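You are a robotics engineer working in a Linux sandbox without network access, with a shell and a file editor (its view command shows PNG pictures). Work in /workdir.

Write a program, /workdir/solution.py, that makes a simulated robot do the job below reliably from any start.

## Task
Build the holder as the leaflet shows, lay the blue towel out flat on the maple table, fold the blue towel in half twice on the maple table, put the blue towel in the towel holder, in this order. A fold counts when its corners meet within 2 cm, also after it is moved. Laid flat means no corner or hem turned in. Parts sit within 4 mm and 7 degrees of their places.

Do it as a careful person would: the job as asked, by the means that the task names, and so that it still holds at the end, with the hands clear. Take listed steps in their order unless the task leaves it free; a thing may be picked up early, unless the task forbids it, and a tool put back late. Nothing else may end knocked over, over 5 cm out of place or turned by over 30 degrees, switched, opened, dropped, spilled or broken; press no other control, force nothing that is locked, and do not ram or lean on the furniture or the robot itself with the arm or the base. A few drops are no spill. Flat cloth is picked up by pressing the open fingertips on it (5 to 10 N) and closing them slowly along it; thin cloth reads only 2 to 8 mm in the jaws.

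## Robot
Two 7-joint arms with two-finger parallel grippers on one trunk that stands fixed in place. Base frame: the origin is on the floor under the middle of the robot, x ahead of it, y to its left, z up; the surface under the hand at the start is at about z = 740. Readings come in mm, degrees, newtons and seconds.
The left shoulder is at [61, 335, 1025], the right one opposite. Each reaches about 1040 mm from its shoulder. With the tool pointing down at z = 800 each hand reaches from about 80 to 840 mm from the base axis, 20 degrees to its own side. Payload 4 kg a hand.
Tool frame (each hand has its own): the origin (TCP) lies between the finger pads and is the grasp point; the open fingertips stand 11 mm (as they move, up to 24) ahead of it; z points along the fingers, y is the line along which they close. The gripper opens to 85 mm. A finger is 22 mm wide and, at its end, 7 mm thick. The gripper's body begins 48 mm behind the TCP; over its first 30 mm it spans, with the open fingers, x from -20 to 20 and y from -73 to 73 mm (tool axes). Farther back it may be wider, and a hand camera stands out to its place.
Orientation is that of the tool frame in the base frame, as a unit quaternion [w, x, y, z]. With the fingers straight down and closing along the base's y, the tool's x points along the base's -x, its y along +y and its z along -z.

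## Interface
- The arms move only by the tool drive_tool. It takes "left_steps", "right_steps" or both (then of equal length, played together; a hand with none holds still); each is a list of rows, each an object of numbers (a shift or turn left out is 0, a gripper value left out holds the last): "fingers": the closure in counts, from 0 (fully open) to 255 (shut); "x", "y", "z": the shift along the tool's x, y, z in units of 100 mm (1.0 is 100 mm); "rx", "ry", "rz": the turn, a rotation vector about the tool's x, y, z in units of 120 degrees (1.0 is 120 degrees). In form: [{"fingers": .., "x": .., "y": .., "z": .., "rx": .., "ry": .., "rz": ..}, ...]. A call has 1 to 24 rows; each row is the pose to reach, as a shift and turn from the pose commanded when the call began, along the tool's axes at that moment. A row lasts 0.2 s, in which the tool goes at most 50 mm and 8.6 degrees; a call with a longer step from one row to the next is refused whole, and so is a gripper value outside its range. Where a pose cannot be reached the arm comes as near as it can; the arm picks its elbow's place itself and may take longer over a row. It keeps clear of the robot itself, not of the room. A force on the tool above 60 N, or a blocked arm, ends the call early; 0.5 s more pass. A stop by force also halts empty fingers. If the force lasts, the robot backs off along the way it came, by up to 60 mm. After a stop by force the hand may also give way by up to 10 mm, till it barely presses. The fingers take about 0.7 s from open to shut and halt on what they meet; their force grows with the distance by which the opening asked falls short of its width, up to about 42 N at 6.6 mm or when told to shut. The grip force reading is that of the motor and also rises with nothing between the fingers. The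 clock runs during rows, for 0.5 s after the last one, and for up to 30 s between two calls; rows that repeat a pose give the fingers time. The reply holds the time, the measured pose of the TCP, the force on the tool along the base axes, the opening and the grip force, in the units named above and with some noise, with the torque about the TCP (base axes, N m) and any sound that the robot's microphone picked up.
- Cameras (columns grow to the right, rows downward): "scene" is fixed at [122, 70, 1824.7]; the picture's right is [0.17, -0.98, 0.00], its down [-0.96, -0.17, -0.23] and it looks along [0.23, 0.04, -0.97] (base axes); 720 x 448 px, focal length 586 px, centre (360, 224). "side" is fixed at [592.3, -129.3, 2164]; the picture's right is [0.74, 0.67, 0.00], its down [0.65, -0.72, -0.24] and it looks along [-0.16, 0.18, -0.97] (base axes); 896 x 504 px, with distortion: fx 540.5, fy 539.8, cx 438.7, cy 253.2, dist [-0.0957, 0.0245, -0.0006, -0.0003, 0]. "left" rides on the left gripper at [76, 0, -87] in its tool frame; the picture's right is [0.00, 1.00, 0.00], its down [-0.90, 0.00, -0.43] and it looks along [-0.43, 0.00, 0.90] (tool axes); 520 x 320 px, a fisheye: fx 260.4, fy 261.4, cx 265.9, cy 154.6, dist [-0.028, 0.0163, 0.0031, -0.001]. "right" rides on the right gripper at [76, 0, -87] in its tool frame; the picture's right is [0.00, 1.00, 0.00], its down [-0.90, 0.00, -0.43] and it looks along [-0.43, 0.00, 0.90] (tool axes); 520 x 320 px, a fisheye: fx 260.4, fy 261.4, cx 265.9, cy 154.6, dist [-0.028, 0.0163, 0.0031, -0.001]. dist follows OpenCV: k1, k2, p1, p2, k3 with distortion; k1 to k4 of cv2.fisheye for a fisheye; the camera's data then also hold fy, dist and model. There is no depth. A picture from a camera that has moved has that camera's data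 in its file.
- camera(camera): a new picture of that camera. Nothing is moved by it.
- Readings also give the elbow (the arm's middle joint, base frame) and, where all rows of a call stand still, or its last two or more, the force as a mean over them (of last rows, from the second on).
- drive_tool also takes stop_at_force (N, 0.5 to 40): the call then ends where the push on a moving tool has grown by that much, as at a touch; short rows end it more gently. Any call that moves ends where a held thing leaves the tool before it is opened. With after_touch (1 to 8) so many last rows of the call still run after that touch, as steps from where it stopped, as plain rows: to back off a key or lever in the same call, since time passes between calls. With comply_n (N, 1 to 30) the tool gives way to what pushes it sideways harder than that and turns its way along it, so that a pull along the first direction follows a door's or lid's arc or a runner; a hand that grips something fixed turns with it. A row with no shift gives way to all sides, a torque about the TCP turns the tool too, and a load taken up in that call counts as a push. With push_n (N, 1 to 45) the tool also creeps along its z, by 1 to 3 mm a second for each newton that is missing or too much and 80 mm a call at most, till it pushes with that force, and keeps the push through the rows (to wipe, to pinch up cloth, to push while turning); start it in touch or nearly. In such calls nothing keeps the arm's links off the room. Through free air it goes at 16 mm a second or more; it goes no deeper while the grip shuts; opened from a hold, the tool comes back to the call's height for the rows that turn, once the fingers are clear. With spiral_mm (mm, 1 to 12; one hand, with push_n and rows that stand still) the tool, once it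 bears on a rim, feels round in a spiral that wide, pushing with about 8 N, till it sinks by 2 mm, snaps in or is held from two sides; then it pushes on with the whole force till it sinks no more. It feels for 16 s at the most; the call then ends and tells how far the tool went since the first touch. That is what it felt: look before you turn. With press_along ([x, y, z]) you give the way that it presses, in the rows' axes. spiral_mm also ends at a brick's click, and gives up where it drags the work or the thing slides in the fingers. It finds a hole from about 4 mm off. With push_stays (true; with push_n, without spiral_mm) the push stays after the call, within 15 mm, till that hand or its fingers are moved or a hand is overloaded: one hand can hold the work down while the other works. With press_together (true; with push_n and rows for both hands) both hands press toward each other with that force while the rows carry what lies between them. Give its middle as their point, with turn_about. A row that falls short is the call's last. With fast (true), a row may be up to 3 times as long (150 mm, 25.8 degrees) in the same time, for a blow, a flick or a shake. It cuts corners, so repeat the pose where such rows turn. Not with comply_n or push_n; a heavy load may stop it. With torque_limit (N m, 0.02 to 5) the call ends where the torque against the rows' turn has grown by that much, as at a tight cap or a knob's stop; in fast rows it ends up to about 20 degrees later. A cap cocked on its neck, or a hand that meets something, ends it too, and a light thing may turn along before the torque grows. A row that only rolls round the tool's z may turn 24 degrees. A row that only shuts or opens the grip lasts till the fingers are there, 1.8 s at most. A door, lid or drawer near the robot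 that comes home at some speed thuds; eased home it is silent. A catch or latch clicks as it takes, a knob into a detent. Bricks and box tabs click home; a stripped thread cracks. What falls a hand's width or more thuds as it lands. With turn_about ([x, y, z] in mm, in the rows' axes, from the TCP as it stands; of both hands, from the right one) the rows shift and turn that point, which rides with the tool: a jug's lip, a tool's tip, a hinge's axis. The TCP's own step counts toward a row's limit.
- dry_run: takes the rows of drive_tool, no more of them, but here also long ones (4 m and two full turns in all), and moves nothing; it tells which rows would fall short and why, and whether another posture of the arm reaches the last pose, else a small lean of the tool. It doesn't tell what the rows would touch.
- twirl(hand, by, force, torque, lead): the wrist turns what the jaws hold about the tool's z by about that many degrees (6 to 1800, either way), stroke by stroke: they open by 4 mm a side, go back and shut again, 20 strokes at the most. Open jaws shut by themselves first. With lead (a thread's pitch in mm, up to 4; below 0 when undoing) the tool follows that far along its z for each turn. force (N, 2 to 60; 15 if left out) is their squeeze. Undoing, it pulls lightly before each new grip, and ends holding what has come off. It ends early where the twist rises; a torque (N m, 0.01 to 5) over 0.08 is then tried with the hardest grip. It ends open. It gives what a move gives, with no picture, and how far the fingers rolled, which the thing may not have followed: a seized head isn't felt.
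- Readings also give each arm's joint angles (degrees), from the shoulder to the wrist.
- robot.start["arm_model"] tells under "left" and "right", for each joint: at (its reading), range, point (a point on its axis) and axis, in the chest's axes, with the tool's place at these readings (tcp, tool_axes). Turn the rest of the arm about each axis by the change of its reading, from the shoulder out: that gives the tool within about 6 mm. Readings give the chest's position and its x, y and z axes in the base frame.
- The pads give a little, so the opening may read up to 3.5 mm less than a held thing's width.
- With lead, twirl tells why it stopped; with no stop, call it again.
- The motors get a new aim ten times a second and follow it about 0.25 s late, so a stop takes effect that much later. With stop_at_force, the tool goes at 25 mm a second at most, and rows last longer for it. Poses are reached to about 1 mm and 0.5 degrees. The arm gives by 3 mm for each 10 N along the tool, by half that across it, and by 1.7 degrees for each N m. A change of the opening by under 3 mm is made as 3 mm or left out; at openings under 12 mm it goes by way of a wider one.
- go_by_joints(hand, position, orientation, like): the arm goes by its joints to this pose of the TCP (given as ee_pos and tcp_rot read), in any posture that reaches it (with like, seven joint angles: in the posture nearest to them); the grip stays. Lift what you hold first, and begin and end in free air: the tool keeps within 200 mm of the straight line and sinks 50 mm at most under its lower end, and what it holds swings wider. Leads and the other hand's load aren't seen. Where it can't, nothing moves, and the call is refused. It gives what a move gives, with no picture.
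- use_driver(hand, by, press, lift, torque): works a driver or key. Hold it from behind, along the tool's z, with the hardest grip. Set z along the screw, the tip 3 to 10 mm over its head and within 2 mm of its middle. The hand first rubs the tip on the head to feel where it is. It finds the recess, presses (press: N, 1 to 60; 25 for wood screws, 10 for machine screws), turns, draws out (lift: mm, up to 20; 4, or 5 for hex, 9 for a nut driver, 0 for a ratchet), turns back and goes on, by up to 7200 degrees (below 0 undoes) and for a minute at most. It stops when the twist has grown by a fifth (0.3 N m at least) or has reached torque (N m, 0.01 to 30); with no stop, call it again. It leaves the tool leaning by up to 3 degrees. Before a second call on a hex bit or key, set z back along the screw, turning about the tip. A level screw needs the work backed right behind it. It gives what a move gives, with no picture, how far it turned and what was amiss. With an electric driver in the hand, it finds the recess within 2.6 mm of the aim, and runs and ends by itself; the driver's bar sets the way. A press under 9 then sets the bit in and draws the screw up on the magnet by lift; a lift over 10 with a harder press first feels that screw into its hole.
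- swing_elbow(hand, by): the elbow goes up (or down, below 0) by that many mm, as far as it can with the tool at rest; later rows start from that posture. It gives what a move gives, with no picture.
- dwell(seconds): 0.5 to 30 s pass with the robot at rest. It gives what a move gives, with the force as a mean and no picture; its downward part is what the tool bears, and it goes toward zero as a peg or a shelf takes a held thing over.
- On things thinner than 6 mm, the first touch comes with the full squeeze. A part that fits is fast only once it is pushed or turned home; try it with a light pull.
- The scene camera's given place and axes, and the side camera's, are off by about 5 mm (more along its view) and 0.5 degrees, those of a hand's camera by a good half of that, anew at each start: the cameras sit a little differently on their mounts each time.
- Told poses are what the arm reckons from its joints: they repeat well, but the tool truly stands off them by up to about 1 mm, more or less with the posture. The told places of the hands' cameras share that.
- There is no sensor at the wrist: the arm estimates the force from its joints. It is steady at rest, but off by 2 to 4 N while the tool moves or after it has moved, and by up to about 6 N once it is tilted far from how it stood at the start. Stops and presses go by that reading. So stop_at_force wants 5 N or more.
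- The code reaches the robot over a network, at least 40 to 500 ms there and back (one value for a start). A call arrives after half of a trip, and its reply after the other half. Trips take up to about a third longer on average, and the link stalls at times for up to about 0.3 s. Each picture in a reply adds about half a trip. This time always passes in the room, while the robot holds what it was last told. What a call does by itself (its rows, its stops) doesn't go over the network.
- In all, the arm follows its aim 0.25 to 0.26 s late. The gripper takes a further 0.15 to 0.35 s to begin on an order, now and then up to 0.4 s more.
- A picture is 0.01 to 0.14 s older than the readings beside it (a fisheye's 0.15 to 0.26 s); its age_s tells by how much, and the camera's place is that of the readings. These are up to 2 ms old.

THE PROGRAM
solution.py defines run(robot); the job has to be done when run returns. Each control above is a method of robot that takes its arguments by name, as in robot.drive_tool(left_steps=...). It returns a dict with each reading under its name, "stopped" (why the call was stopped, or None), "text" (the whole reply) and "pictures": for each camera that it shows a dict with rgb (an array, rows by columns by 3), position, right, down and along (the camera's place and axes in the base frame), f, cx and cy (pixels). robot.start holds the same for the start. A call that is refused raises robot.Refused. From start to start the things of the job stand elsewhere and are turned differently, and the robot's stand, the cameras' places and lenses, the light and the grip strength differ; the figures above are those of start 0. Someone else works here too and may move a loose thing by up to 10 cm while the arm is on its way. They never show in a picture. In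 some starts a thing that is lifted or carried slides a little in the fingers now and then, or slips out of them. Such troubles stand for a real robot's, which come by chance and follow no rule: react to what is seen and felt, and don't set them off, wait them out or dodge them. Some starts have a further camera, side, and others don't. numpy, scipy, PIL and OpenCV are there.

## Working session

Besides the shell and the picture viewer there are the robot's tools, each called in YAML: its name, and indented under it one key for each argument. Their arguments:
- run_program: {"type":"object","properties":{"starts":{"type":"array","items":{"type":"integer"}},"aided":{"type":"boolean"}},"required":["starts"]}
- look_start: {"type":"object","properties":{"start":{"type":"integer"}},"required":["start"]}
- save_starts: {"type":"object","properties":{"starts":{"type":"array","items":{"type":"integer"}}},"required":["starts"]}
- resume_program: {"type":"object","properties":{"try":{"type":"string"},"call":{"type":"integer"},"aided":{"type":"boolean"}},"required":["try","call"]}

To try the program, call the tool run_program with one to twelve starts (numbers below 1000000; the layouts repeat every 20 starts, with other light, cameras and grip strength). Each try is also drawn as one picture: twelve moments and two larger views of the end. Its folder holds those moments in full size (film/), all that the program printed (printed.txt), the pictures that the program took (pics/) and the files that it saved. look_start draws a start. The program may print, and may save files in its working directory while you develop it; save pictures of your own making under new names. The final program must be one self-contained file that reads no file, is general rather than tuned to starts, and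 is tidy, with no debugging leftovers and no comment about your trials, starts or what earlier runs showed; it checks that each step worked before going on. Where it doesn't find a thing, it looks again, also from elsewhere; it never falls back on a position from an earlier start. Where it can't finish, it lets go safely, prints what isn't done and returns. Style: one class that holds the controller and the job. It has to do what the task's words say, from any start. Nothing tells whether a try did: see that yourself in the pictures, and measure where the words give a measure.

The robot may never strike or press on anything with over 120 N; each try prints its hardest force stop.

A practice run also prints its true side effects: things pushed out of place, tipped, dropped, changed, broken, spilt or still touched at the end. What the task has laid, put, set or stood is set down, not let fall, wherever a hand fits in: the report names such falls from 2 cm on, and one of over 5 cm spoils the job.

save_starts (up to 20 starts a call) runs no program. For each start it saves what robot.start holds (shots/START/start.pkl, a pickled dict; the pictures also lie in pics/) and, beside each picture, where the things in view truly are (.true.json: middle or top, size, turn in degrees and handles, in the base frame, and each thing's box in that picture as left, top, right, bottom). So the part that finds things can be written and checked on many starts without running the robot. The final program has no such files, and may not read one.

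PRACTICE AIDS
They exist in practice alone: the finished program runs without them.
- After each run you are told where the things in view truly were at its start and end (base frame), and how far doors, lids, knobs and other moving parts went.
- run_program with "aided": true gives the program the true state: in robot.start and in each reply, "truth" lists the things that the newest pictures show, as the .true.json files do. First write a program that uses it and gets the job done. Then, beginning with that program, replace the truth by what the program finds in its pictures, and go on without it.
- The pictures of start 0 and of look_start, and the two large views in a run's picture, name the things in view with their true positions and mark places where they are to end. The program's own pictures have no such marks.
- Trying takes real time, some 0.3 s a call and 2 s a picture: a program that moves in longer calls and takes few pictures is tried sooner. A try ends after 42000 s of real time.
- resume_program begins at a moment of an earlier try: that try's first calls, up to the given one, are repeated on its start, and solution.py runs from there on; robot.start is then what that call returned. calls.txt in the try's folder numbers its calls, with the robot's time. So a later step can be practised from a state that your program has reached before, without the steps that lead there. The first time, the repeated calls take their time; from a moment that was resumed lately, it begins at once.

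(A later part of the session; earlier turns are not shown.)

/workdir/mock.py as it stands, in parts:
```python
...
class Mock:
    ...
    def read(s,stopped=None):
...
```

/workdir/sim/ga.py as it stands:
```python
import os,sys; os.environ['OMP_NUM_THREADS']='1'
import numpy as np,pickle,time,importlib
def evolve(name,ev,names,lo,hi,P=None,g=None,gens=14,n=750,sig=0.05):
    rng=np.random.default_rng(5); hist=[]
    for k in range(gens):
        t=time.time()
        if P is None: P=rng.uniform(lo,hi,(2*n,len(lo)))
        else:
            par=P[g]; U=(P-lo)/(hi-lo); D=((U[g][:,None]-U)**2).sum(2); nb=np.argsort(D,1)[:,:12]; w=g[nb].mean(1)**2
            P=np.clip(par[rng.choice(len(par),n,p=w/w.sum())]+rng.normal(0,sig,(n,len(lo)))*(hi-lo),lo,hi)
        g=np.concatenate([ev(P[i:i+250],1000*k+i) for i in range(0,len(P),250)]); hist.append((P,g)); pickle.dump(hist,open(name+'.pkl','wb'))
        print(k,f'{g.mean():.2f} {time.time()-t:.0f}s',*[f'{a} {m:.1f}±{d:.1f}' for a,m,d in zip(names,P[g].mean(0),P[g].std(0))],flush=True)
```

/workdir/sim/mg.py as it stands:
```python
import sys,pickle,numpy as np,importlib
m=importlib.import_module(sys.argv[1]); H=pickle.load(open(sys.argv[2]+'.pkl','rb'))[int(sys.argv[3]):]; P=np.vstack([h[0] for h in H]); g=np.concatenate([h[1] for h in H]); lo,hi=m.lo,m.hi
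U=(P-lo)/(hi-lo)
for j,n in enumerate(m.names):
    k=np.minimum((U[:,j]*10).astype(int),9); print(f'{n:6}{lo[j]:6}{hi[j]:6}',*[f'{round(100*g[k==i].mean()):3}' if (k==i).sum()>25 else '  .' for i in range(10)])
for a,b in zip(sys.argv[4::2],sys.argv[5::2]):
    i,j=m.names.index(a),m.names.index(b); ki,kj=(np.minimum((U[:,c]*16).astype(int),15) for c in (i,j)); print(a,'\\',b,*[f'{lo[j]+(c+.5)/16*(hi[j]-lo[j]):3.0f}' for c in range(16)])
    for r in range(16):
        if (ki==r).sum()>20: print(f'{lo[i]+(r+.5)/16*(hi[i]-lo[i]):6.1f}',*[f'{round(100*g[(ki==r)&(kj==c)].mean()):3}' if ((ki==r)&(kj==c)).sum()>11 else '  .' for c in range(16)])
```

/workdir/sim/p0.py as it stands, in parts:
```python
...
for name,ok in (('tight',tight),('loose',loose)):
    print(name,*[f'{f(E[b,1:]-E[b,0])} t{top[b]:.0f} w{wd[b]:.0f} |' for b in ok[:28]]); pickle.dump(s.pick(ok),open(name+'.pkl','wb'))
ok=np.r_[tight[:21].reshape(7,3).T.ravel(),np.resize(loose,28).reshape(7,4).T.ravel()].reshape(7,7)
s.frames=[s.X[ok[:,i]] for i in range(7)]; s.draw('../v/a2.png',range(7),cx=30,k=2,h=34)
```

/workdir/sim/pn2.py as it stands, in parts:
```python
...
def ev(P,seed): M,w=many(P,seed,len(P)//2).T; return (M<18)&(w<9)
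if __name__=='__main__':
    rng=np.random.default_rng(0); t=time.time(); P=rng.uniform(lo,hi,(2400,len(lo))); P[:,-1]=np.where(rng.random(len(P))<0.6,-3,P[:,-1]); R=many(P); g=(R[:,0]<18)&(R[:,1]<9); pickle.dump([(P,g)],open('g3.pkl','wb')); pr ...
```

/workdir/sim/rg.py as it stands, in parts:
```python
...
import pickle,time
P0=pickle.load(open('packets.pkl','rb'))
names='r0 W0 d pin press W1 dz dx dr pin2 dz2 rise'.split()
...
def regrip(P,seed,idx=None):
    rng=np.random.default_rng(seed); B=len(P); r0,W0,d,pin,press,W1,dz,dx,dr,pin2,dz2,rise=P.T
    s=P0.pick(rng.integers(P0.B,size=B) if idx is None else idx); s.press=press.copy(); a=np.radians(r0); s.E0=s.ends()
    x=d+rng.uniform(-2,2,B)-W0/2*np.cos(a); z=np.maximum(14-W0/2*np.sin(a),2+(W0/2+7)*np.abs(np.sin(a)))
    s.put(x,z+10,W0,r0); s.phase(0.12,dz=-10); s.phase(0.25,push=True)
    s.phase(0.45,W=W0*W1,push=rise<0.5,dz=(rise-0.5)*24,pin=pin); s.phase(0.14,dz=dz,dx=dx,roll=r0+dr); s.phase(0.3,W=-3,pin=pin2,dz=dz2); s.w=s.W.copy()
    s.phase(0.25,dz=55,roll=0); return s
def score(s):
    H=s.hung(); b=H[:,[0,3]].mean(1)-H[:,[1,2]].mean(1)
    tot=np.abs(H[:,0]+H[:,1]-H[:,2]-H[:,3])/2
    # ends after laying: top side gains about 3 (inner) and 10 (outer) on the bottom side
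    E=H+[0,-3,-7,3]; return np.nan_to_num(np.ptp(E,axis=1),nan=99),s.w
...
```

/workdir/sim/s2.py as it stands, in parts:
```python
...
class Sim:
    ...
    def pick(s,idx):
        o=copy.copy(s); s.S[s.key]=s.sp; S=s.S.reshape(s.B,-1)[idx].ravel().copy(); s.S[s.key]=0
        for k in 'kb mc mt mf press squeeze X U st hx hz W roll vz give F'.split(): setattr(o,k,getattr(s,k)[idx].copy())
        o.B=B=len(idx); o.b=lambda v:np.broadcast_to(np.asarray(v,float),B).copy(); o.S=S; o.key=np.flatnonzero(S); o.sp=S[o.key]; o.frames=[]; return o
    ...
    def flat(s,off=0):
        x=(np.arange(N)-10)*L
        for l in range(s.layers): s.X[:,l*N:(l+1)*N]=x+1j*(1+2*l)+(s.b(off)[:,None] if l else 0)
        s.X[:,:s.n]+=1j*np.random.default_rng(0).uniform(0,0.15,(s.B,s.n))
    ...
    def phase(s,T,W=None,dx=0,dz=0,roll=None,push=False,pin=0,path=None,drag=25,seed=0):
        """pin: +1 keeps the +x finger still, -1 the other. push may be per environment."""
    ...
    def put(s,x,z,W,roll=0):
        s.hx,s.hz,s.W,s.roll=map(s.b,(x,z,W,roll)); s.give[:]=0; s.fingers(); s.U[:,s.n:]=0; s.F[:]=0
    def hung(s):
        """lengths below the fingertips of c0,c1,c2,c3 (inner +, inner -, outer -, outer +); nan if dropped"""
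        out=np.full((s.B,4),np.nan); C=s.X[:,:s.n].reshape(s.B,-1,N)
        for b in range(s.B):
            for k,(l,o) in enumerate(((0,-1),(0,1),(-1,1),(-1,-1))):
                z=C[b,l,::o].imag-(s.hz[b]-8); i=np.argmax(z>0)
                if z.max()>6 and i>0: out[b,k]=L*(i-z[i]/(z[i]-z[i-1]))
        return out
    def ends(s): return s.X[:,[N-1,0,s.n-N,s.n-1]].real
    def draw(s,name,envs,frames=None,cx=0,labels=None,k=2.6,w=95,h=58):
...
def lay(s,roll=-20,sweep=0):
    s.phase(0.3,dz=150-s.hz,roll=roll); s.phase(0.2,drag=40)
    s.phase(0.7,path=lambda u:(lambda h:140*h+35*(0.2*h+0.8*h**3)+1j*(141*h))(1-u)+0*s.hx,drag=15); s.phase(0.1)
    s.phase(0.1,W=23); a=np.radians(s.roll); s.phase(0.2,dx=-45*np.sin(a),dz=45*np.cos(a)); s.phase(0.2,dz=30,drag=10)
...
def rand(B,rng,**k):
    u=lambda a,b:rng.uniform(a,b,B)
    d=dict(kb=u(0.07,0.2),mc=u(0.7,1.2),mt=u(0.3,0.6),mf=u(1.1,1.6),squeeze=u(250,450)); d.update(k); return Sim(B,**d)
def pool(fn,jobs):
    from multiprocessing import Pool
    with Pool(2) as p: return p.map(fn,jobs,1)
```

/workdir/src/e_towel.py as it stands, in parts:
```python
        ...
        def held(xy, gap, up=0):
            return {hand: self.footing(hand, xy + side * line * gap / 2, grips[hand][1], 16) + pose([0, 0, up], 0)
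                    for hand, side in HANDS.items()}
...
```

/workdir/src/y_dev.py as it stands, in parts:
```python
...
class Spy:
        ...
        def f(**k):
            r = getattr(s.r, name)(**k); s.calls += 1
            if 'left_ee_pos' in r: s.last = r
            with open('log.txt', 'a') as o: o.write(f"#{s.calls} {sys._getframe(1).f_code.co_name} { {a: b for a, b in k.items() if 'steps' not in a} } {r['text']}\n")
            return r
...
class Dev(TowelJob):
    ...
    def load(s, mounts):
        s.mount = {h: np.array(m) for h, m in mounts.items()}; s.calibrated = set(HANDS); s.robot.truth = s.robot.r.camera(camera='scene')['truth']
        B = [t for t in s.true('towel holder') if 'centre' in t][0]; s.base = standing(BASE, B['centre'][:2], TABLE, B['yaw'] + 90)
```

View /workdir/v/a2.png

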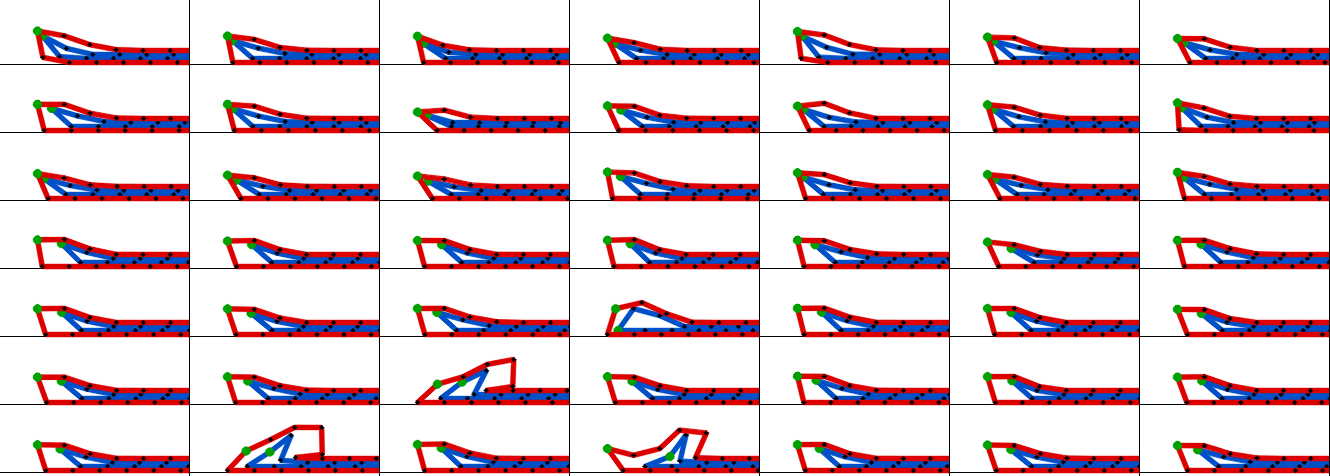

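```bash
cd /workdir/sim; sed -i "s/^P0=pickle.load(open('packets.pkl','rb'))/P0=pickle.load(open(os.environ.get('PK','tight')+'.pkl','rb'))/" rg.py; sed -i "s/    s.phase(0.25,dz=55,roll=0); return s/    s.g=2.5; s.phase(0.25,dz=55,roll=0); return s/" rg.py
cat > g1.py <<'E'
from ga import *
from rg import *
def ev(P,seed): M,w=score(regrip(P,seed)); return (M<17)&(w>3.3)&(w<8.6)
evolve('g'+os.environ['PK'],ev,names,lo,hi,gens=6,n=750,sig=0.07)
E
(PK=tight python g1.py > g1.log &  PK=loose python g1.py > g2.log; wait); cat g1.log g2.log; python mg.py rg gtight 1 r0 d;  python mg.py rg gloose 1 r0 d
```

```text
Still running in the background as job /tmp/bash_jobs.1000/53d33ac83a85 (pid 22751).
```

```bash
cd /workdir/sim; cat /tmp/bash_jobs.1000/53d33ac83a85/stdout; cat g1.log g2.log
```

```text
0 0.07 157s r0 17.3±10.2 W0 53.9±17.5 d 34.1±16.0 pin 0.2±0.8 press 129.7±47.8 W1 0.3±0.2 dz 5.9±4.1 dx 0.6±7.3 dr 1.0±20.4 pin2 -0.1±0.5 dz2 3.6±4.6 rise -0.0±0.3
1 0.45 74s r0 17.8±10.0 W0 56.1±18.4 d 33.4±14.9 pin 0.1±0.8 press 132.2±50.3 W1 0.3±0.2 dz 3.7±3.5 dx 0.7±7.6 dr 1.0±20.8 pin2 -0.2±0.5 dz2 3.4±4.1 rise -0.1±0.3
2 0.55 79s r0 18.9±10.1 W0 53.5±18.4 d 33.0±15.1 pin 0.1±0.8 press 129.3±50.9 W1 0.4±0.2 dz 3.2±3.0 dx 3.4±7.4 dr 1.8±20.0 pin2 -0.2±0.4 dz2 3.4±4.3 rise -0.1±0.3
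3 0.58 77s r0 20.7±10.7 W0 52.8±17.5 d 31.8±14.7 pin 0.3±0.7 press 123.4±50.1 W1 0.4±0.2 dz 3.2±2.9 dx 5.0±7.0 dr 4.0±19.2 pin2 -0.2±0.4 dz2 2.5±4.3 rise -0.1±0.3
4 0.61 93s r0 21.2±10.2 W0 51.4±16.6 d 30.4±13.9 pin 0.5±0.6 press 119.2±49.8 W1 0.5±0.2 dz 3.1±2.9 dx 6.0±6.3 dr 6.9±17.8 pin2 -0.3±0.4 dz2 2.1±4.2 rise -0.1±0.3
5 0.65 76s r0 22.1±10.5 W0 50.3±16.7 d 28.9±12.9 pin 0.5±0.6 press 110.8±46.4 W1 0.5±0.2 dz 2.7±2.4 dx 6.4±6.0 dr 9.0±16.4 pin2 -0.4±0.4 dz2 1.4±3.8 rise -0.1±0.3
0 0.00 175s r0 20.1±10.2 W0 48.3±19.6 d 32.7±6.3 pin 0.1±0.5 press 153.2±38.1 W1 0.4±0.1 dz 5.3±2.3 dx 9.9±1.1 dr 1.3±19.6 pin2 -0.3±0.1 dz2 -0.8±1.3 rise 0.4±0.2
1 0.01 79s r0 17.3±9.4 W0 60.0±19.6 d 34.4±3.7 pin 0.3±0.5 press 134.9±39.1 W1 0.3±0.1 dz 5.6±1.4 dx 10.3±1.4 dr 0.6±17.9 pin2 -0.2±0.1 dz2 -2.1±0.6 rise 0.4±0.1
2 0.01 102s r0 12.1±4.6 W0 65.3±18.4 d 36.2±0.9 pin 0.3±0.2 press 114.5±19.7 W1 0.4±0.1 dz 4.9±1.7 dx 9.4±0.7 dr 5.5±11.5 pin2 -0.2±0.1 dz2 -2.0±1.4 rise 0.2±0.1
3 0.00 87s r0 12.7±0.9 W0 78.6±4.8 d 35.1±0.1 pin 0.5±0.2 press 106.0±12.6 W1 0.3±0.0 dz 6.5±3.8 dx 8.7±1.0 dr -4.8±3.5 pin2 -0.1±0.0 dz2 -1.1±0.9 rise 0.2±0.1
4 0.01 82s r0 12.9±1.0 W0 81.8±2.1 d 33.8±1.2 pin 0.5±0.1 press 91.7±3.8 W1 0.3±0.0 dz 3.4±0.9 dx 10.2±0.3 dr -11.8±1.9 pin2 -0.2±0.1 dz2 -0.4±1.0 rise 0.2±0.1
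5 0.00 77s r0 12.5±0.1 W0 82.1±1.5 d 36.3±0.9 pin 0.5±0.1 press 89.0±8.6 W1 0.3±0.0 dz 3.9±0.3 dx 10.5±1.5 dr -12.0±0.2 pin2 -0.1±0.2 dz2 -0.3±2.1 rise 0.1±0.2
r0     -10.0  42.0  35  37  51  54  58  58  62  61  57  54
W0      24.0  84.0  64  54  55  57  59  62  63  53  52  45
d        8.0  70.0  50  65  64  57  58  56  52  48  49  40
pin     -1.5   1.5  50  40  45  57  59  57  60  60  59  57
press   40.0 200.0  55  57  62  62  62  55  57  47  56  56
W1       0.0   0.8  47  53  47  46  59  64  62  60  61  50
dz       0.0  14.0  59  61  61  52  45  55  51  52  34  26
dx     -12.0  12.0  52  50  48  42  48  45  54  62  65  61
dr     -35.0  35.0  50  51  45  54  57  61  59  60  61  57
pin2    -1.0   1.0  53  60  62  60  58  55  48  36  48  49
dz2     -4.0  12.0  62  61  57  57  58  55  53  58  48  45
rise    -0.5   1.0  54  54  61  62  61  59  45  32   .   .
r0 \ d  10  14  18  22  25  29  33  37  41  45  49  53  56  60  64  68
  -8.4   .   .   .   .   .   .   .   .   .   .   .   .   .   .   .   .
  -5.1   .   .   .   .   .   .   .   .   .   .   .   .   .   .   .   .
  -1.9   .   .   .   .  33   .   .   .   .   .   .   .   .   .   .   .
   1.4  11   .   .  71  59   .   .   .   .   .   .   .   .   .   .   .
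   4.6  35  38  43  80  72  43   .  33   .   .   .   .   .   .   .   .
   7.9  29  62  71  83  43  67  70  38  58  24   .  33   .   .   .   .
  11.1  32  65  78  82  37  40  59  57  62  55  57  57   .   .   .   .
  14.4  35  64  47  64  47  56  76  60  60  57  67  36  67  85   .   .
  17.6   .  79  60  67  45  52  55  55  69  65  58  50  56  15   .  57
  20.9  41  61  80  68  70  68  61  59  71  47  62  43  62   .  57  64
  24.1  79  77  73  64  64  52  64  63  67  44  52  65  50  38   .   .
  27.4  59  77  67  82  63  44  60  56  60  58  44  56  33  69   .   .
  30.6  50  59  63  61  62  90  60  63  58   .  41  47  50   .   .   .
  33.9  53  71  75  53  66  73  65  75   .  33  38   .   .   .   .   .
  37.1   .   .   .  69  67  88  72  52   .   .   .   .   .   .   .   .
  40.4   .   .  44  65  68  48  37   .   .   .   .   .   .   .   .   .
r0     -10.0  42.0   .   0   0   0   1   0   0   0   1   .
W0      24.0  84.0   0   0   0   0   .   .   0   0   1   1
d        8.0  70.0   .   0   0   0   1   0   0   .   .   .
pin     -1.5   1.5   .   0   1   0   0   0   1   0   0   .
press   40.0 200.0   .   0   0   1   0   0   1   0   1   0
W1       0.0   0.8   .   0   0   1   0   0   0   0   .   .
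dz       0.0  14.0   0   1   1   0   1   0   0   0   0   .
dx     -12.0  12.0   .   .   .   .   .   .   0   0   0   1
dr     -35.0  35.0   .   0   0   1   0   0   0   0   1   0
pin2    -1.0   1.0   .   0   0   1   0   1   0   .   .   .
dz2     -4.0  12.0   0   1   0   0   0   .   .   .   .   .
rise    -0.5   1.0   .   .   3   0   0   0   1   0   0   .
r0 \ d  10  14  18  22  25  29  33  37  41  45  49  53  56  60  64  68
  -1.9   .   .   .   .   .   .   .   .   .   .   .   .   .   .   .   .
   1.4   .   .   .   .   .   0   0   0   0   .   .   .   .   .   .   .
   4.6   .   .   .   .   .   0   0   0   0   0   .   .   .   .   .   .
   7.9   .   .   .   .   .   0   1   1   0   0   .   .   .   .   .   .
  11.1   .   .   .   .   0   0   1   1   0   0   .   .   .   .   .   .
  14.4   .   .   .   .   0   0   1   2   0   0   .   .   .   .   .   .
  17.6   .   .   .   .   0   0   0   1   0   0   .   .   .   .   .   .
  20.9   .   .   .   .   .   0   0   0   0   .   .   .   .   .   .   .
  24.1   .   .   .   .   0   0   0   2   0   .   .   .   .   .   .   .
  27.4   .   .   .   0   0   0   0   0   0   .   .   .   .   .   .   .
  30.6   .   .   .   0   0   4   0   .   .   .   .   .   .   .   .   .
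  33.9   .   .   .   0   0   .   .   .   .   .   .   .   .   .   .   .
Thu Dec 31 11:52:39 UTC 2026
0 0.07 157s r0 17.3±10.2 W0 53.9±17.5 d 34.1±16.0 pin 0.2±0.8 press 129.7±47.8 W1 0.3±0.2 dz 5.9±4.1 dx 0.6±7.3 dr 1.0±20.4 pin2 -0.1±0.5 dz2 3.6±4.6 rise -0.0±0.3
1 0.45 74s r0 17.8±10.0 W0 56.1±18.4 d 33.4±14.9 pin 0.1±0.8 press 132.2±50.3 W1 0.3±0.2 dz 3.7±3.5 dx 0.7±7.6 dr 1.0±20.8 pin2 -0.2±0.5 dz2 3.4±4.1 rise -0.1±0.3
2 0.55 79s r0 18.9±10.1 W0 53.5±18.4 d 33.0±15.1 pin 0.1±0.8 press 129.3±50.9 W1 0.4±0.2 dz 3.2±3.0 dx 3.4±7.4 dr 1.8±20.0 pin2 -0.2±0.4 dz2 3.4±4.3 rise -0.1±0.3
3 0.58 77s r0 20.7±10.7 W0 52.8±17.5 d 31.8±14.7 pin 0.3±0.7 press 123.4±50.1 W1 0.4±0.2 dz 3.2±2.9 dx 5.0±7.0 dr 4.0±19.2 pin2 -0.2±0.4 dz2 2.5±4.3 rise -0.1±0.3
4 0.61 93s r0 21.2±10.2 W0 51.4±16.6 d 30.4±13.9 pin 0.5±0.6 press 119.2±49.8 W1 0.5±0.2 dz 3.1±2.9 dx 6.0±6.3 dr 6.9±17.8 pin2 -0.3±0.4 dz2 2.1±4.2 rise -0.1±0.3
5 0.65 76s r0 22.1±10.5 W0 50.3±16.7 d 28.9±12.9 pin 0.5±0.6 press 110.8±46.4 W1 0.5±0.2 dz 2.7±2.4 dx 6.4±6.0 dr 9.0±16.4 pin2 -0.4±0.4 dz2 1.4±3.8 rise -0.1±0.3
0 0.00 175s r0 20.1±10.2 W0 48.3±19.6 d 32.7±6.3 pin 0.1±0.5 press 153.2±38.1 W1 0.4±0.1 dz 5.3±2.3 dx 9.9±1.1 dr 1.3±19.6 pin2 -0.3±0.1 dz2 -0.8±1.3 rise 0.4±0.2
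1 0.01 79s r0 17.3±9.4 W0 60.0±19.6 d 34.4±3.7 pin 0.3±0.5 press 134.9±39.1 W1 0.3±0.1 dz 5.6±1.4 dx 10.3±1.4 dr 0.6±17.9 pin2 -0.2±0.1 dz2 -2.1±0.6 rise 0.4±0.1
2 0.01 102s r0 12.1±4.6 W0 65.3±18.4 d 36.2±0.9 pin 0.3±0.2 press 114.5±19.7 W1 0.4±0.1 dz 4.9±1.7 dx 9.4±0.7 dr 5.5±11.5 pin2 -0.2±0.1 dz2 -2.0±1.4 rise 0.2±0.1
3 0.00 87s r0 12.7±0.9 W0 78.6±4.8 d 35.1±0.1 pin 0.5±0.2 press 106.0±12.6 W1 0.3±0.0 dz 6.5±3.8 dx 8.7±1.0 dr -4.8±3.5 pin2 -0.1±0.0 dz2 -1.1±0.9 rise 0.2±0.1
4 0.01 82s r0 12.9±1.0 W0 81.8±2.1 d 33.8±1.2 pin 0.5±0.1 press 91.7±3.8 W1 0.3±0.0 dz 3.4±0.9 dx 10.2±0.3 dr -11.8±1.9 pin2 -0.2±0.1 dz2 -0.4±1.0 rise 0.2±0.1
5 0.00 77s r0 12.5±0.1 W0 82.1±1.5 d 36.3±0.9 pin 0.5±0.1 press 89.0±8.6 W1 0.3±0.0 dz 3.9±0.3 dx 10.5±1.5 dr -12.0±0.2 pin2 -0.1±0.2 dz2 -0.3±2.1 rise 0.1±0.2
```

```bash
cd /workdir/sim; cat > pn3.py <<'E'
from ga import *
from s2 import *
names='W da dz dz2 press end'.split()
lo=np.array([22,6,0,-4,60,-8]); hi=np.array([56,34,10,6,200,6])
def pinch2(P,seed,off=2.2):
    rng=np.random.default_rng(seed); B=len(P); W,da,dz,dz2,press,end=P.T
    s=rand(B,rng,kb=rng.uniform(0.04,0.15,B),press=press); s.off=rng.normal(0,off,B); s.flat(s.off); s.phase(0.02); s.X[:,[10,31]]+=0.8j; s.g=g=rng.uniform(0.06,0.2,B); x=rng.normal(0,1.3,B)
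    s.put(x,3.5,W); s.phase(0.06,push=True); s.phase(0.4,W=np.maximum(W-da,6),push=True,drag=8); s.phase(0.06,dz=dz,drag=8)
    s.phase(0.4,W=np.maximum(end,-3),dz=dz2,drag=8); s.w=s.W.copy(); s.g=3; s.phase(0.25,dz=60); return s
def score(s): return np.nan_to_num(np.ptp(s.hung()+[0,-3,-7,3],axis=1),nan=99),s.w
def job(a): s=pinch2(*a); return np.c_[(*score(s),s.off)]
def many(P,seed=0,n=200): return np.vstack(pool(job,[(P[i:i+n],seed*100000+i) for i in range(0,len(P),n)]))
if __name__=='__main__':
    rng=np.random.default_rng(0); t=time.time(); P=rng.uniform(lo,hi,(3200,len(lo))); R=many(P); g=(R[:,0]<18)&(R[:,1]<9); pickle.dump([(P,g)],open('g3.pkl','wb')); pickle.dump(R,open('g3r.pkl','wb')); print(g.mean(),time.time()-t)
E
timeout 400 python pn3.py; sed -i 's/(U\[:,c\]\*16).astype(int),15)/(U[:,c]*K).astype(int),K-1)/; s/(c+.5)\/16/(c+.5)\/K/; s/(r+.5)\/16/(r+.5)\/K/; s/range(16)/range(K)/g; s/^U=/K=9; U=/' mg.py; python mg.py pn3 g3 0 W da dz dz2 da dz
```

```text
0.2003125 124.40692615509033
W         22    56   0   4   5   5  15  32  47  42  26  23
da         6    34  22  26  25  24  22  19  14  15  16  16
dz         0    10  16  15  17  22  25  25  22  21  17  20
dz2       -4     6  22  18  18  20  22  22  19  21  20  18
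press     60   200  12  17  17  21  19  21  23  19  23  29
end       -8     6  22  24  17  22  17  22  20  19  18  19
W \ da   8  11  14  17  20  23  26  29  32
  23.9   0   0   0   0   0   2   2   0   0
  27.7  14   4   3  10   3   0   0   2   0
  31.4   2   5   8  12   9   3   0   2   3
  35.2   0   6   3  10   4   5   6  10  11
  39.0  19  14  34  30  26  28  24  24  26
  42.8  28  61  50  42  45  22  48  45  33
  46.6  49  62  62  50  38  37  31  41  46
  50.3  44  37  34  40  38  18  11  14  19
  54.1  34  41  17  29  22  15  15  11   3
dz \ dz2  -3  -2  -1  -0   1   2   3   4   5
   0.6  12  23  14  13  21  10  12  20  12
   1.7   3  12  18  19  15  31  20  11  13
   2.8  12  14  15  24  32  18  16  15  12
   3.9  21  16  16  22  24  25  38  28  24
   5.0  21  18  20  30  18  20  23  30  35
   6.1  25   6  28  20  21  15  40  27  28
   7.2  11  35  25  18  32  26  19  18  15
   8.3  47  16  17  12  30  18  14  12  10
   9.4  33  16  26  26  12  13  10  17  13
da \ dz   1   2   3   4   5   6   7   8   9
   7.6  22  27  19  27  36  25  12  18  11
  10.7  21  23  19  31  32  30  41  33   9
  13.8  24  14  19  25  33  30  29  28  18
  16.9  15  13  24  23  24  40  27  16  29
  20.0  15  10  15  24  23  22  29  17  30
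  23.1   5  14   6  23  11  14  19  21  13
  26.2  11  12  15  19  21  16  17   0  23
  29.3  14  22  20  19  15  20  15  17  13
  32.4  12   9  18  22  19  11  19  18  23
```

```bash
cd /workdir/sim; cat > v3.py <<'E'
from pn3 import *
V=eval(sys.argv[1]); R=30
P=np.repeat(np.array(V,float),R,0); s=pinch2(P,3); M,w=score(s); H=s.hung(); g=(M<18)&(w<9); show=[]
for i,v in enumerate(V):
    k=np.arange(i*R,i*R+R); print(v,g[k].mean().round(2),'M',f(np.sort(M[k])),'w',np.median(w[k]).round(1)); bad=k[~g[k]]; show+=list(k[g[k]][:1])+list(bad[:int(sys.argv[2])])
s.frames=s.frames[1:]; s.draw('../v/a2.png',show,labels=[f'{b//R} M{M[b]:.0f} w{w[b]:.1f} off{s.off[b]:.1f} mc{s.mc[b]:.1f} mt{s.mt[b]:.1f}' for b in range(s.B)],k=3,h=28,w=80)
E
python v3.py "[[45,14,5,2,150,-3],[46,20,5,2,150,-3],[32,14,5,2,150,-3]]" 3
```

```text
[45, 14, 5, 2, 150, -3] 0.7 M 11,12,12,12,12,13,13,13,13,13,13,13,13,13,13,13,14,14,14,14,16,99,99,99,99,99,99,99,99,99 w 3.4
[46, 20, 5, 2, 150, -3] 0.57 M 11,11,12,12,12,13,13,13,13,13,13,14,14,14,14,14,16,99,99,99,99,99,99,99,99,99,99,99,99,99 w 4.0
[32, 14, 5, 2, 150, -3] 0.03 M 10,99,99,99,99,99,99,99,99,99,99,99,99,99,99,99,99,99,99,99,99,99,99,99,99,99,99,99,99,99 w 1.3
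```

View /workdir/v/a2.png

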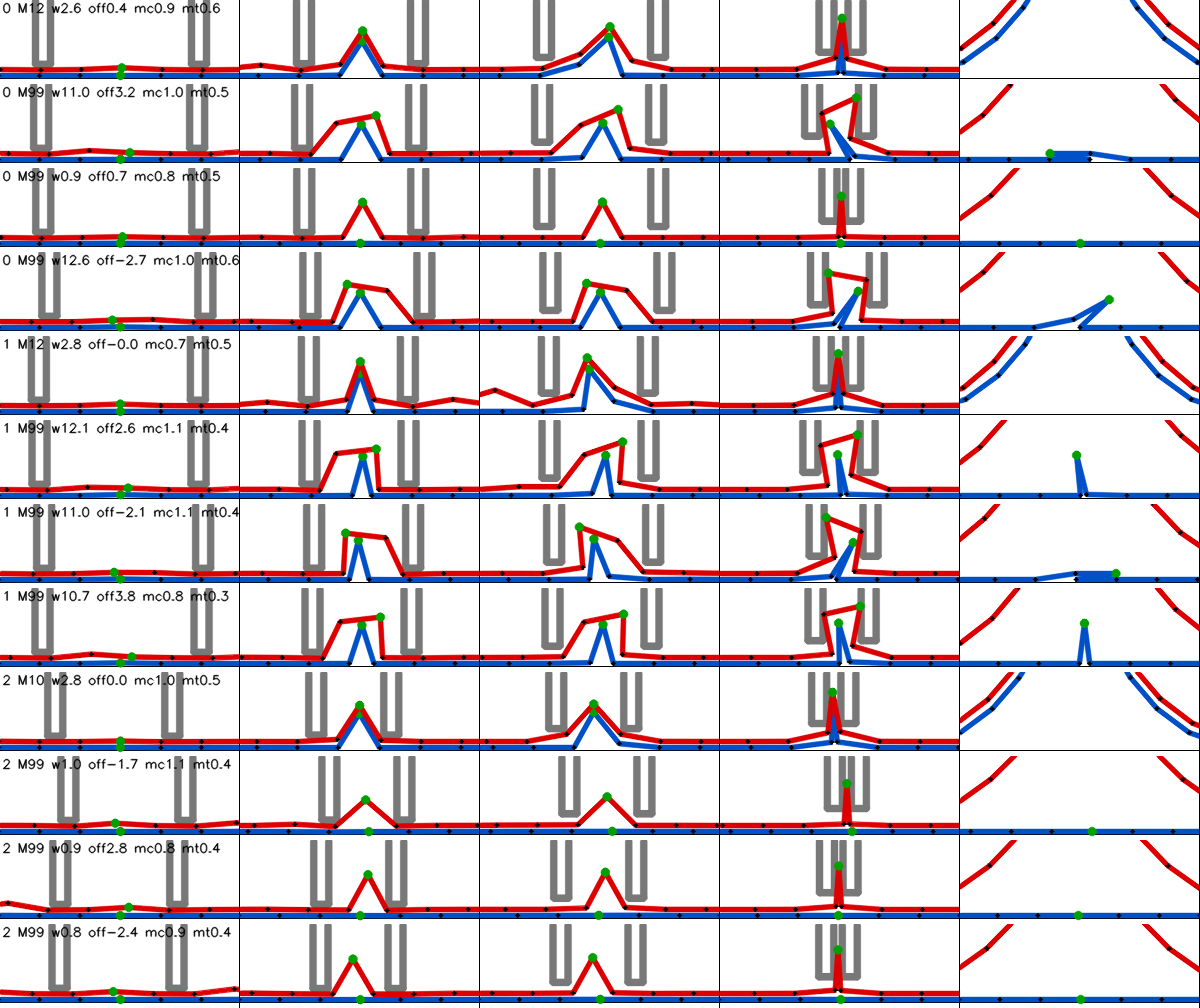

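```bash
cd /workdir/sim; python - <<'E'
s=open('pn3.py').read()
s=s.replace("s.X[:,[10,31]]+=0.8j; ","").replace("s.phase(0.4,W=np.maximum(W-da,6),push=True,drag=8)","s.phase(0.03,W=W-0.5,push=True,drag=8); s.U[:,[10,31]]+=70j; s.phase(0.4,W=np.maximum(W-da,6),push=True,drag=8)").replace("press=press)","press=press,mt=rng.uniform(0.25,0.5,B))").replace("off=2.2","off=2.6").replace("lo=np.array([22,","lo=np.array([16,")
open('pn3.py','w').write(s)
E
timeout 400 python pn3.py; python mg.py pn3 g3 0 W da dz dz2 da dz; python - <<'E'
import pickle,numpy as np
(P,g),=pickle.load(open('g3.pkl','rb')); R=pickle.load(open('g3r.pkl','rb')); k=(P[:,2]>2)&(P[:,2]<8)
for W in range(16,56,5):
    m=k&(P[:,0]>=W)&(P[:,0]<W+5); print(W,[round(100*g[m&(abs(R[:,2])>=a)&(abs(R[:,2])<b)].mean()) for a,b in ((0,1),(1,2),(2,3.5),(3.5,9))],'jam',(R[m,1]>9).mean().round(2),'thin',(R[m,1]<2).mean().round(2))
E
```

```text
0.2953125 153.53269839286804
W         16    56   0   1  15  24  32  54  65  43  31  29
da         6    34  26  33  31  34  32  29  25  29  28  29
dz         0    10  27  28  31  25  31  33  34  34  28  26
dz2       -4     6  30  28  29  31  28  33  29  29  31  28
press     60   200  25  30  31  29  32  30  30  26  32  29
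end       -8     6  27  29  29  30  31  36  31  27  29  26
W \ da   8  11  14  17  20  23  26  29  32
  18.2   0   0   0   0   0   0   0   0   0
  22.7   0   4   3   3   5   0   8   2   3
  27.1  12  12  10  20  15  17  20  15  23
  31.6  11  23  36  24  33  22  27  28  30
  36.0  33  22  29  38  48  34  51  52  49
  40.4  47  66  67  78  68  49  72  75  74
  44.9  53  59  59  56  49  39  49  46  46
  49.3  42  51  41  47  31  14  24  18  16
  53.8  30  45  30  41  39  33  27   6   6
dz \ dz2  -3  -2  -1  -0   1   2   3   4   5
   0.6  18  25  26  21  34  40  20  27  28
   1.7  27  12  29  24  36  38  20  33  33
   2.8  18  30  23  38  27  37  25  33  31
   3.9  19   6  32  33  24  39  34  26  33
   5.0  37  31  31  24  18  29  21  41  35
   6.1  35  33  41  28  31  29  44  32  34
   7.2  31  35  34  36  32  38  33  39  29
   8.3  59  41  29  26  36  21  20  26  14
   9.4  33  30  29  32  28  29  20  19  18
da \ dz   1   2   3   4   5   6   7   8   9
   7.6  27  34  38  35  34  22   3  20  17
  10.7  26  26  30  44  42  38  44  33  12
  13.8  26  29  30  32  41  30  40  39  23
  16.9  33  21  21  28  30  51  41  39  37
  20.0  38  21  40  14  21  37  52  33  26
  23.1  20  23  12  20  30  34  19  29  16
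  26.2  26  37  37  28  25  34  37  20  37
  29.3  24  32  29  14  18  29  33  28  39
  32.4  25  32  24  24  34  29  34  29  34
16 [0, 0, 0, 0] jam 0.0 thin 0.73
21 [20, 0, 0, 0] jam 0.0 thin 0.69
26 [69, 2, 0, 0] jam 0.0 thin 0.58
31 [91, 11, 7, 4] jam 0.0 thin 0.49
36 [87, 62, 40, 11] jam 0.11 thin 0.21
41 [86, 84, 52, 22] jam 0.27 thin 0.06
46 [62, 50, 29, 10] jam 0.55 thin 0.03
51 [46, 31, 27, 12] jam 0.53 thin 0.11
```

```bash
cd /workdir/sim; cat > p2.py <<'E'
from pn3 import *
B=150; rng=np.random.default_rng(0); P=np.tile([41,20,5.5,2,150,-3],(B,1)).astype(float); s=pinch2(P,1,1.5); s.g=1; s.kb=rng.uniform(0.02,0.12,B); H=s.hung()
lay(s,rng.uniform(0,22,B)); s.put(0,200,50); s.phase(0.3,drag=10); E=s.ends(); M=np.ptp(E,axis=1); top=s.X[:,:s.n].imag.max(1)+1; wd=E.max(1)-s.X[:,:s.n].real.min(1)
s.X[:,:s.n]-=s.X[:,:s.n].real.min(1)[:,None]-1; held=~np.isnan(H).any(1)
ok=np.flatnonzero((M<19)&(top<24)); print(held.sum(),len(ok)); print(*[f'{f(E[b,1:]-E[b,0])} t{top[b]:.0f} w{wd[b]:.0f} |' for b in np.flatnonzero(held)[:40]])
a=s.pick(ok); b=pickle.load(open('tight.pkl','rb')); pickle.dump(a,open('new.pkl','wb'))
E
python p2.py; cat > v4.py <<'E'
from rg import *
import itertools,sys
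R=24; rs=(2,8,14,20,26,32); ds=(10,14,18,22,26,30,36)
for W0,pin in ((48,1),(48,0)):
    V=[[r,W0,d,pin,100,0,3,0,0,0,1,0] for r in rs for d in ds]; P=np.repeat(np.array(V,float),R,0); Q=many(P,1,252); g=((Q[:,0]<18)&(Q[:,1]<9)).reshape(len(rs),len(ds),R); M=Q[:,0].reshape(g.shape); w=Q[:,1].reshape(g.shape); print(W0,pin,ds)
    for i,r in enumerate(rs): print(f'{r:3}',*[f'{100*g[i,j].mean():3.0f}(M{np.median(M[i,j]):2.0f} w{np.median(w[i,j]):4.1f})' for j in range(len(ds))])
E
PK=new python v4.py
```

```text
107 104
-3,-17,0 t19 w138 | -3,-15,0 t18 w136 | -3,-10,-3 t17 w137 | -2,-11,-3 t14 w138 | -2,-12,-3 t15 w137 | -3,-9,-3 t18 w136 | -3,-10,-3 t16 w137 | -2,-12,-2 t15 w136 | -3,-11,-1 t18 w135 | -3,-12,-2 t15 w137 | -4,-11,-3 t26 w106 | -2,-13,-4 t15 w138 | -3,-9,-3 t18 w136 | -2,-10,-3 t21 w116 | -3,-11,-1 t18 w134 | -3,-10,-3 t15 w137 | -3,-11,-2 t16 w136 | -3,-11,-3 t15 w137 | -3,-13,-2 t18 w135 | -2,-11,-3 t15 w137 | -2,-11,-3 t15 w137 | -3,-9,-4 t17 w138 | -2,-12,-3 t15 w137 | -3,-10,-3 t16 w137 | -3,-10,-3 t16 w137 | -3,-11,1 t24 w120 | -3,-12,-2 t16 w136 | -3,-13,-2 t16 w136 | -3,-13,-2 t15 w136 | -2,-12,-3 t15 w137 | -3,-9,-3 t16 w137 | -3,-14,0 t20 w135 | -3,-10,-3 t17 w137 | -3,-12,-2 t16 w136 | -3,-13,-1 t17 w135 | -2,-12,-2 t16 w136 | -2,-11,-3 t15 w137 | -2,-10,-3 t14 w138 | -3,-11,-3 t15 w137 | -3,-14,-1 t17 w136 |
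48 1 (10, 14, 18, 22, 26, 30, 36)
  2  21(M99 w 4.6)  50(M55 w 6.2)  67(M10 w 6.1)  42(M18 w 7.0)   4(M20 w11.9)   0(M20 w11.6)   0(M19 w11.8)
  8  71(M10 w 5.1)  92(M10 w 6.4)  92(M10 w 6.1)  88(M10 w 6.6)  38(M16 w 8.5)   8(M16 w12.0)  21(M15 w11.9)
 14  96(M10 w 4.3)  96(M10 w 6.2) 100(M10 w 6.4)  88(M11 w 6.5)  33(M13 w11.8)  21(M14 w12.1)   0(M14 w12.3)
 20  96(M10 w 4.2)  88(M10 w 4.9)  92(M10 w 6.3)  71(M11 w 7.1)  29(M12 w11.7)  54(M11 w 7.5)  29(M12 w11.9)
 26  96(M10 w 3.7) 100(M10 w 5.0) 100(M10 w 6.2)  88(M10 w 6.7)  67(M11 w 6.7)  71(M10 w 7.1)  58(M10 w 7.5)
 32  96(M11 w 3.6)  88(M10 w 5.0)  96(M11 w 5.1)  92(M10 w 5.2)  92(M10 w 5.4)  83(M10 w 5.7)  88(M10 w 5.6)
48 0 (10, 14, 18, 22, 26, 30, 36)
  2   0(M99 w 0.0)  46(M99 w 5.8)  58(M10 w 6.1)  46(M20 w 6.8)   8(M20 w11.3)   4(M20 w11.4)   0(M20 w11.7)
  8  12(M99 w 0.0)  75(M10 w 6.5)  83(M10 w 6.3)  96(M10 w 6.6)  46(M16 w 7.2)   0(M16 w12.1)  21(M15 w11.9)
 14   0(M99 w 0.0)  38(M99 w 0.0) 100(M10 w 6.6)  96(M10 w 6.4)  88(M10 w 6.4)  75(M11 w 6.9)  25(M14 w12.2)
 20   0(M99 w 0.0)   0(M99 w 0.0)  25(M99 w 0.0)  83(M10 w 5.9)  96(M10 w 5.8)  79(M11 w 6.7)  58(M11 w 7.0)
 26   0(M99 w 0.0)   0(M99 w 0.0)  25(M99 w 2.7)  92(M10 w 4.7) 100(M10 w 5.2) 100(M10 w 6.3)  62(M10 w 7.6)
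 32   0(M99 w 0.0)   0(M99 w 0.7)  54(M11 w 2.5)  88(M10 w 3.7)  96(M10 w 4.7)  96(M10 w 5.4)  92(M10 w 5.8)
```

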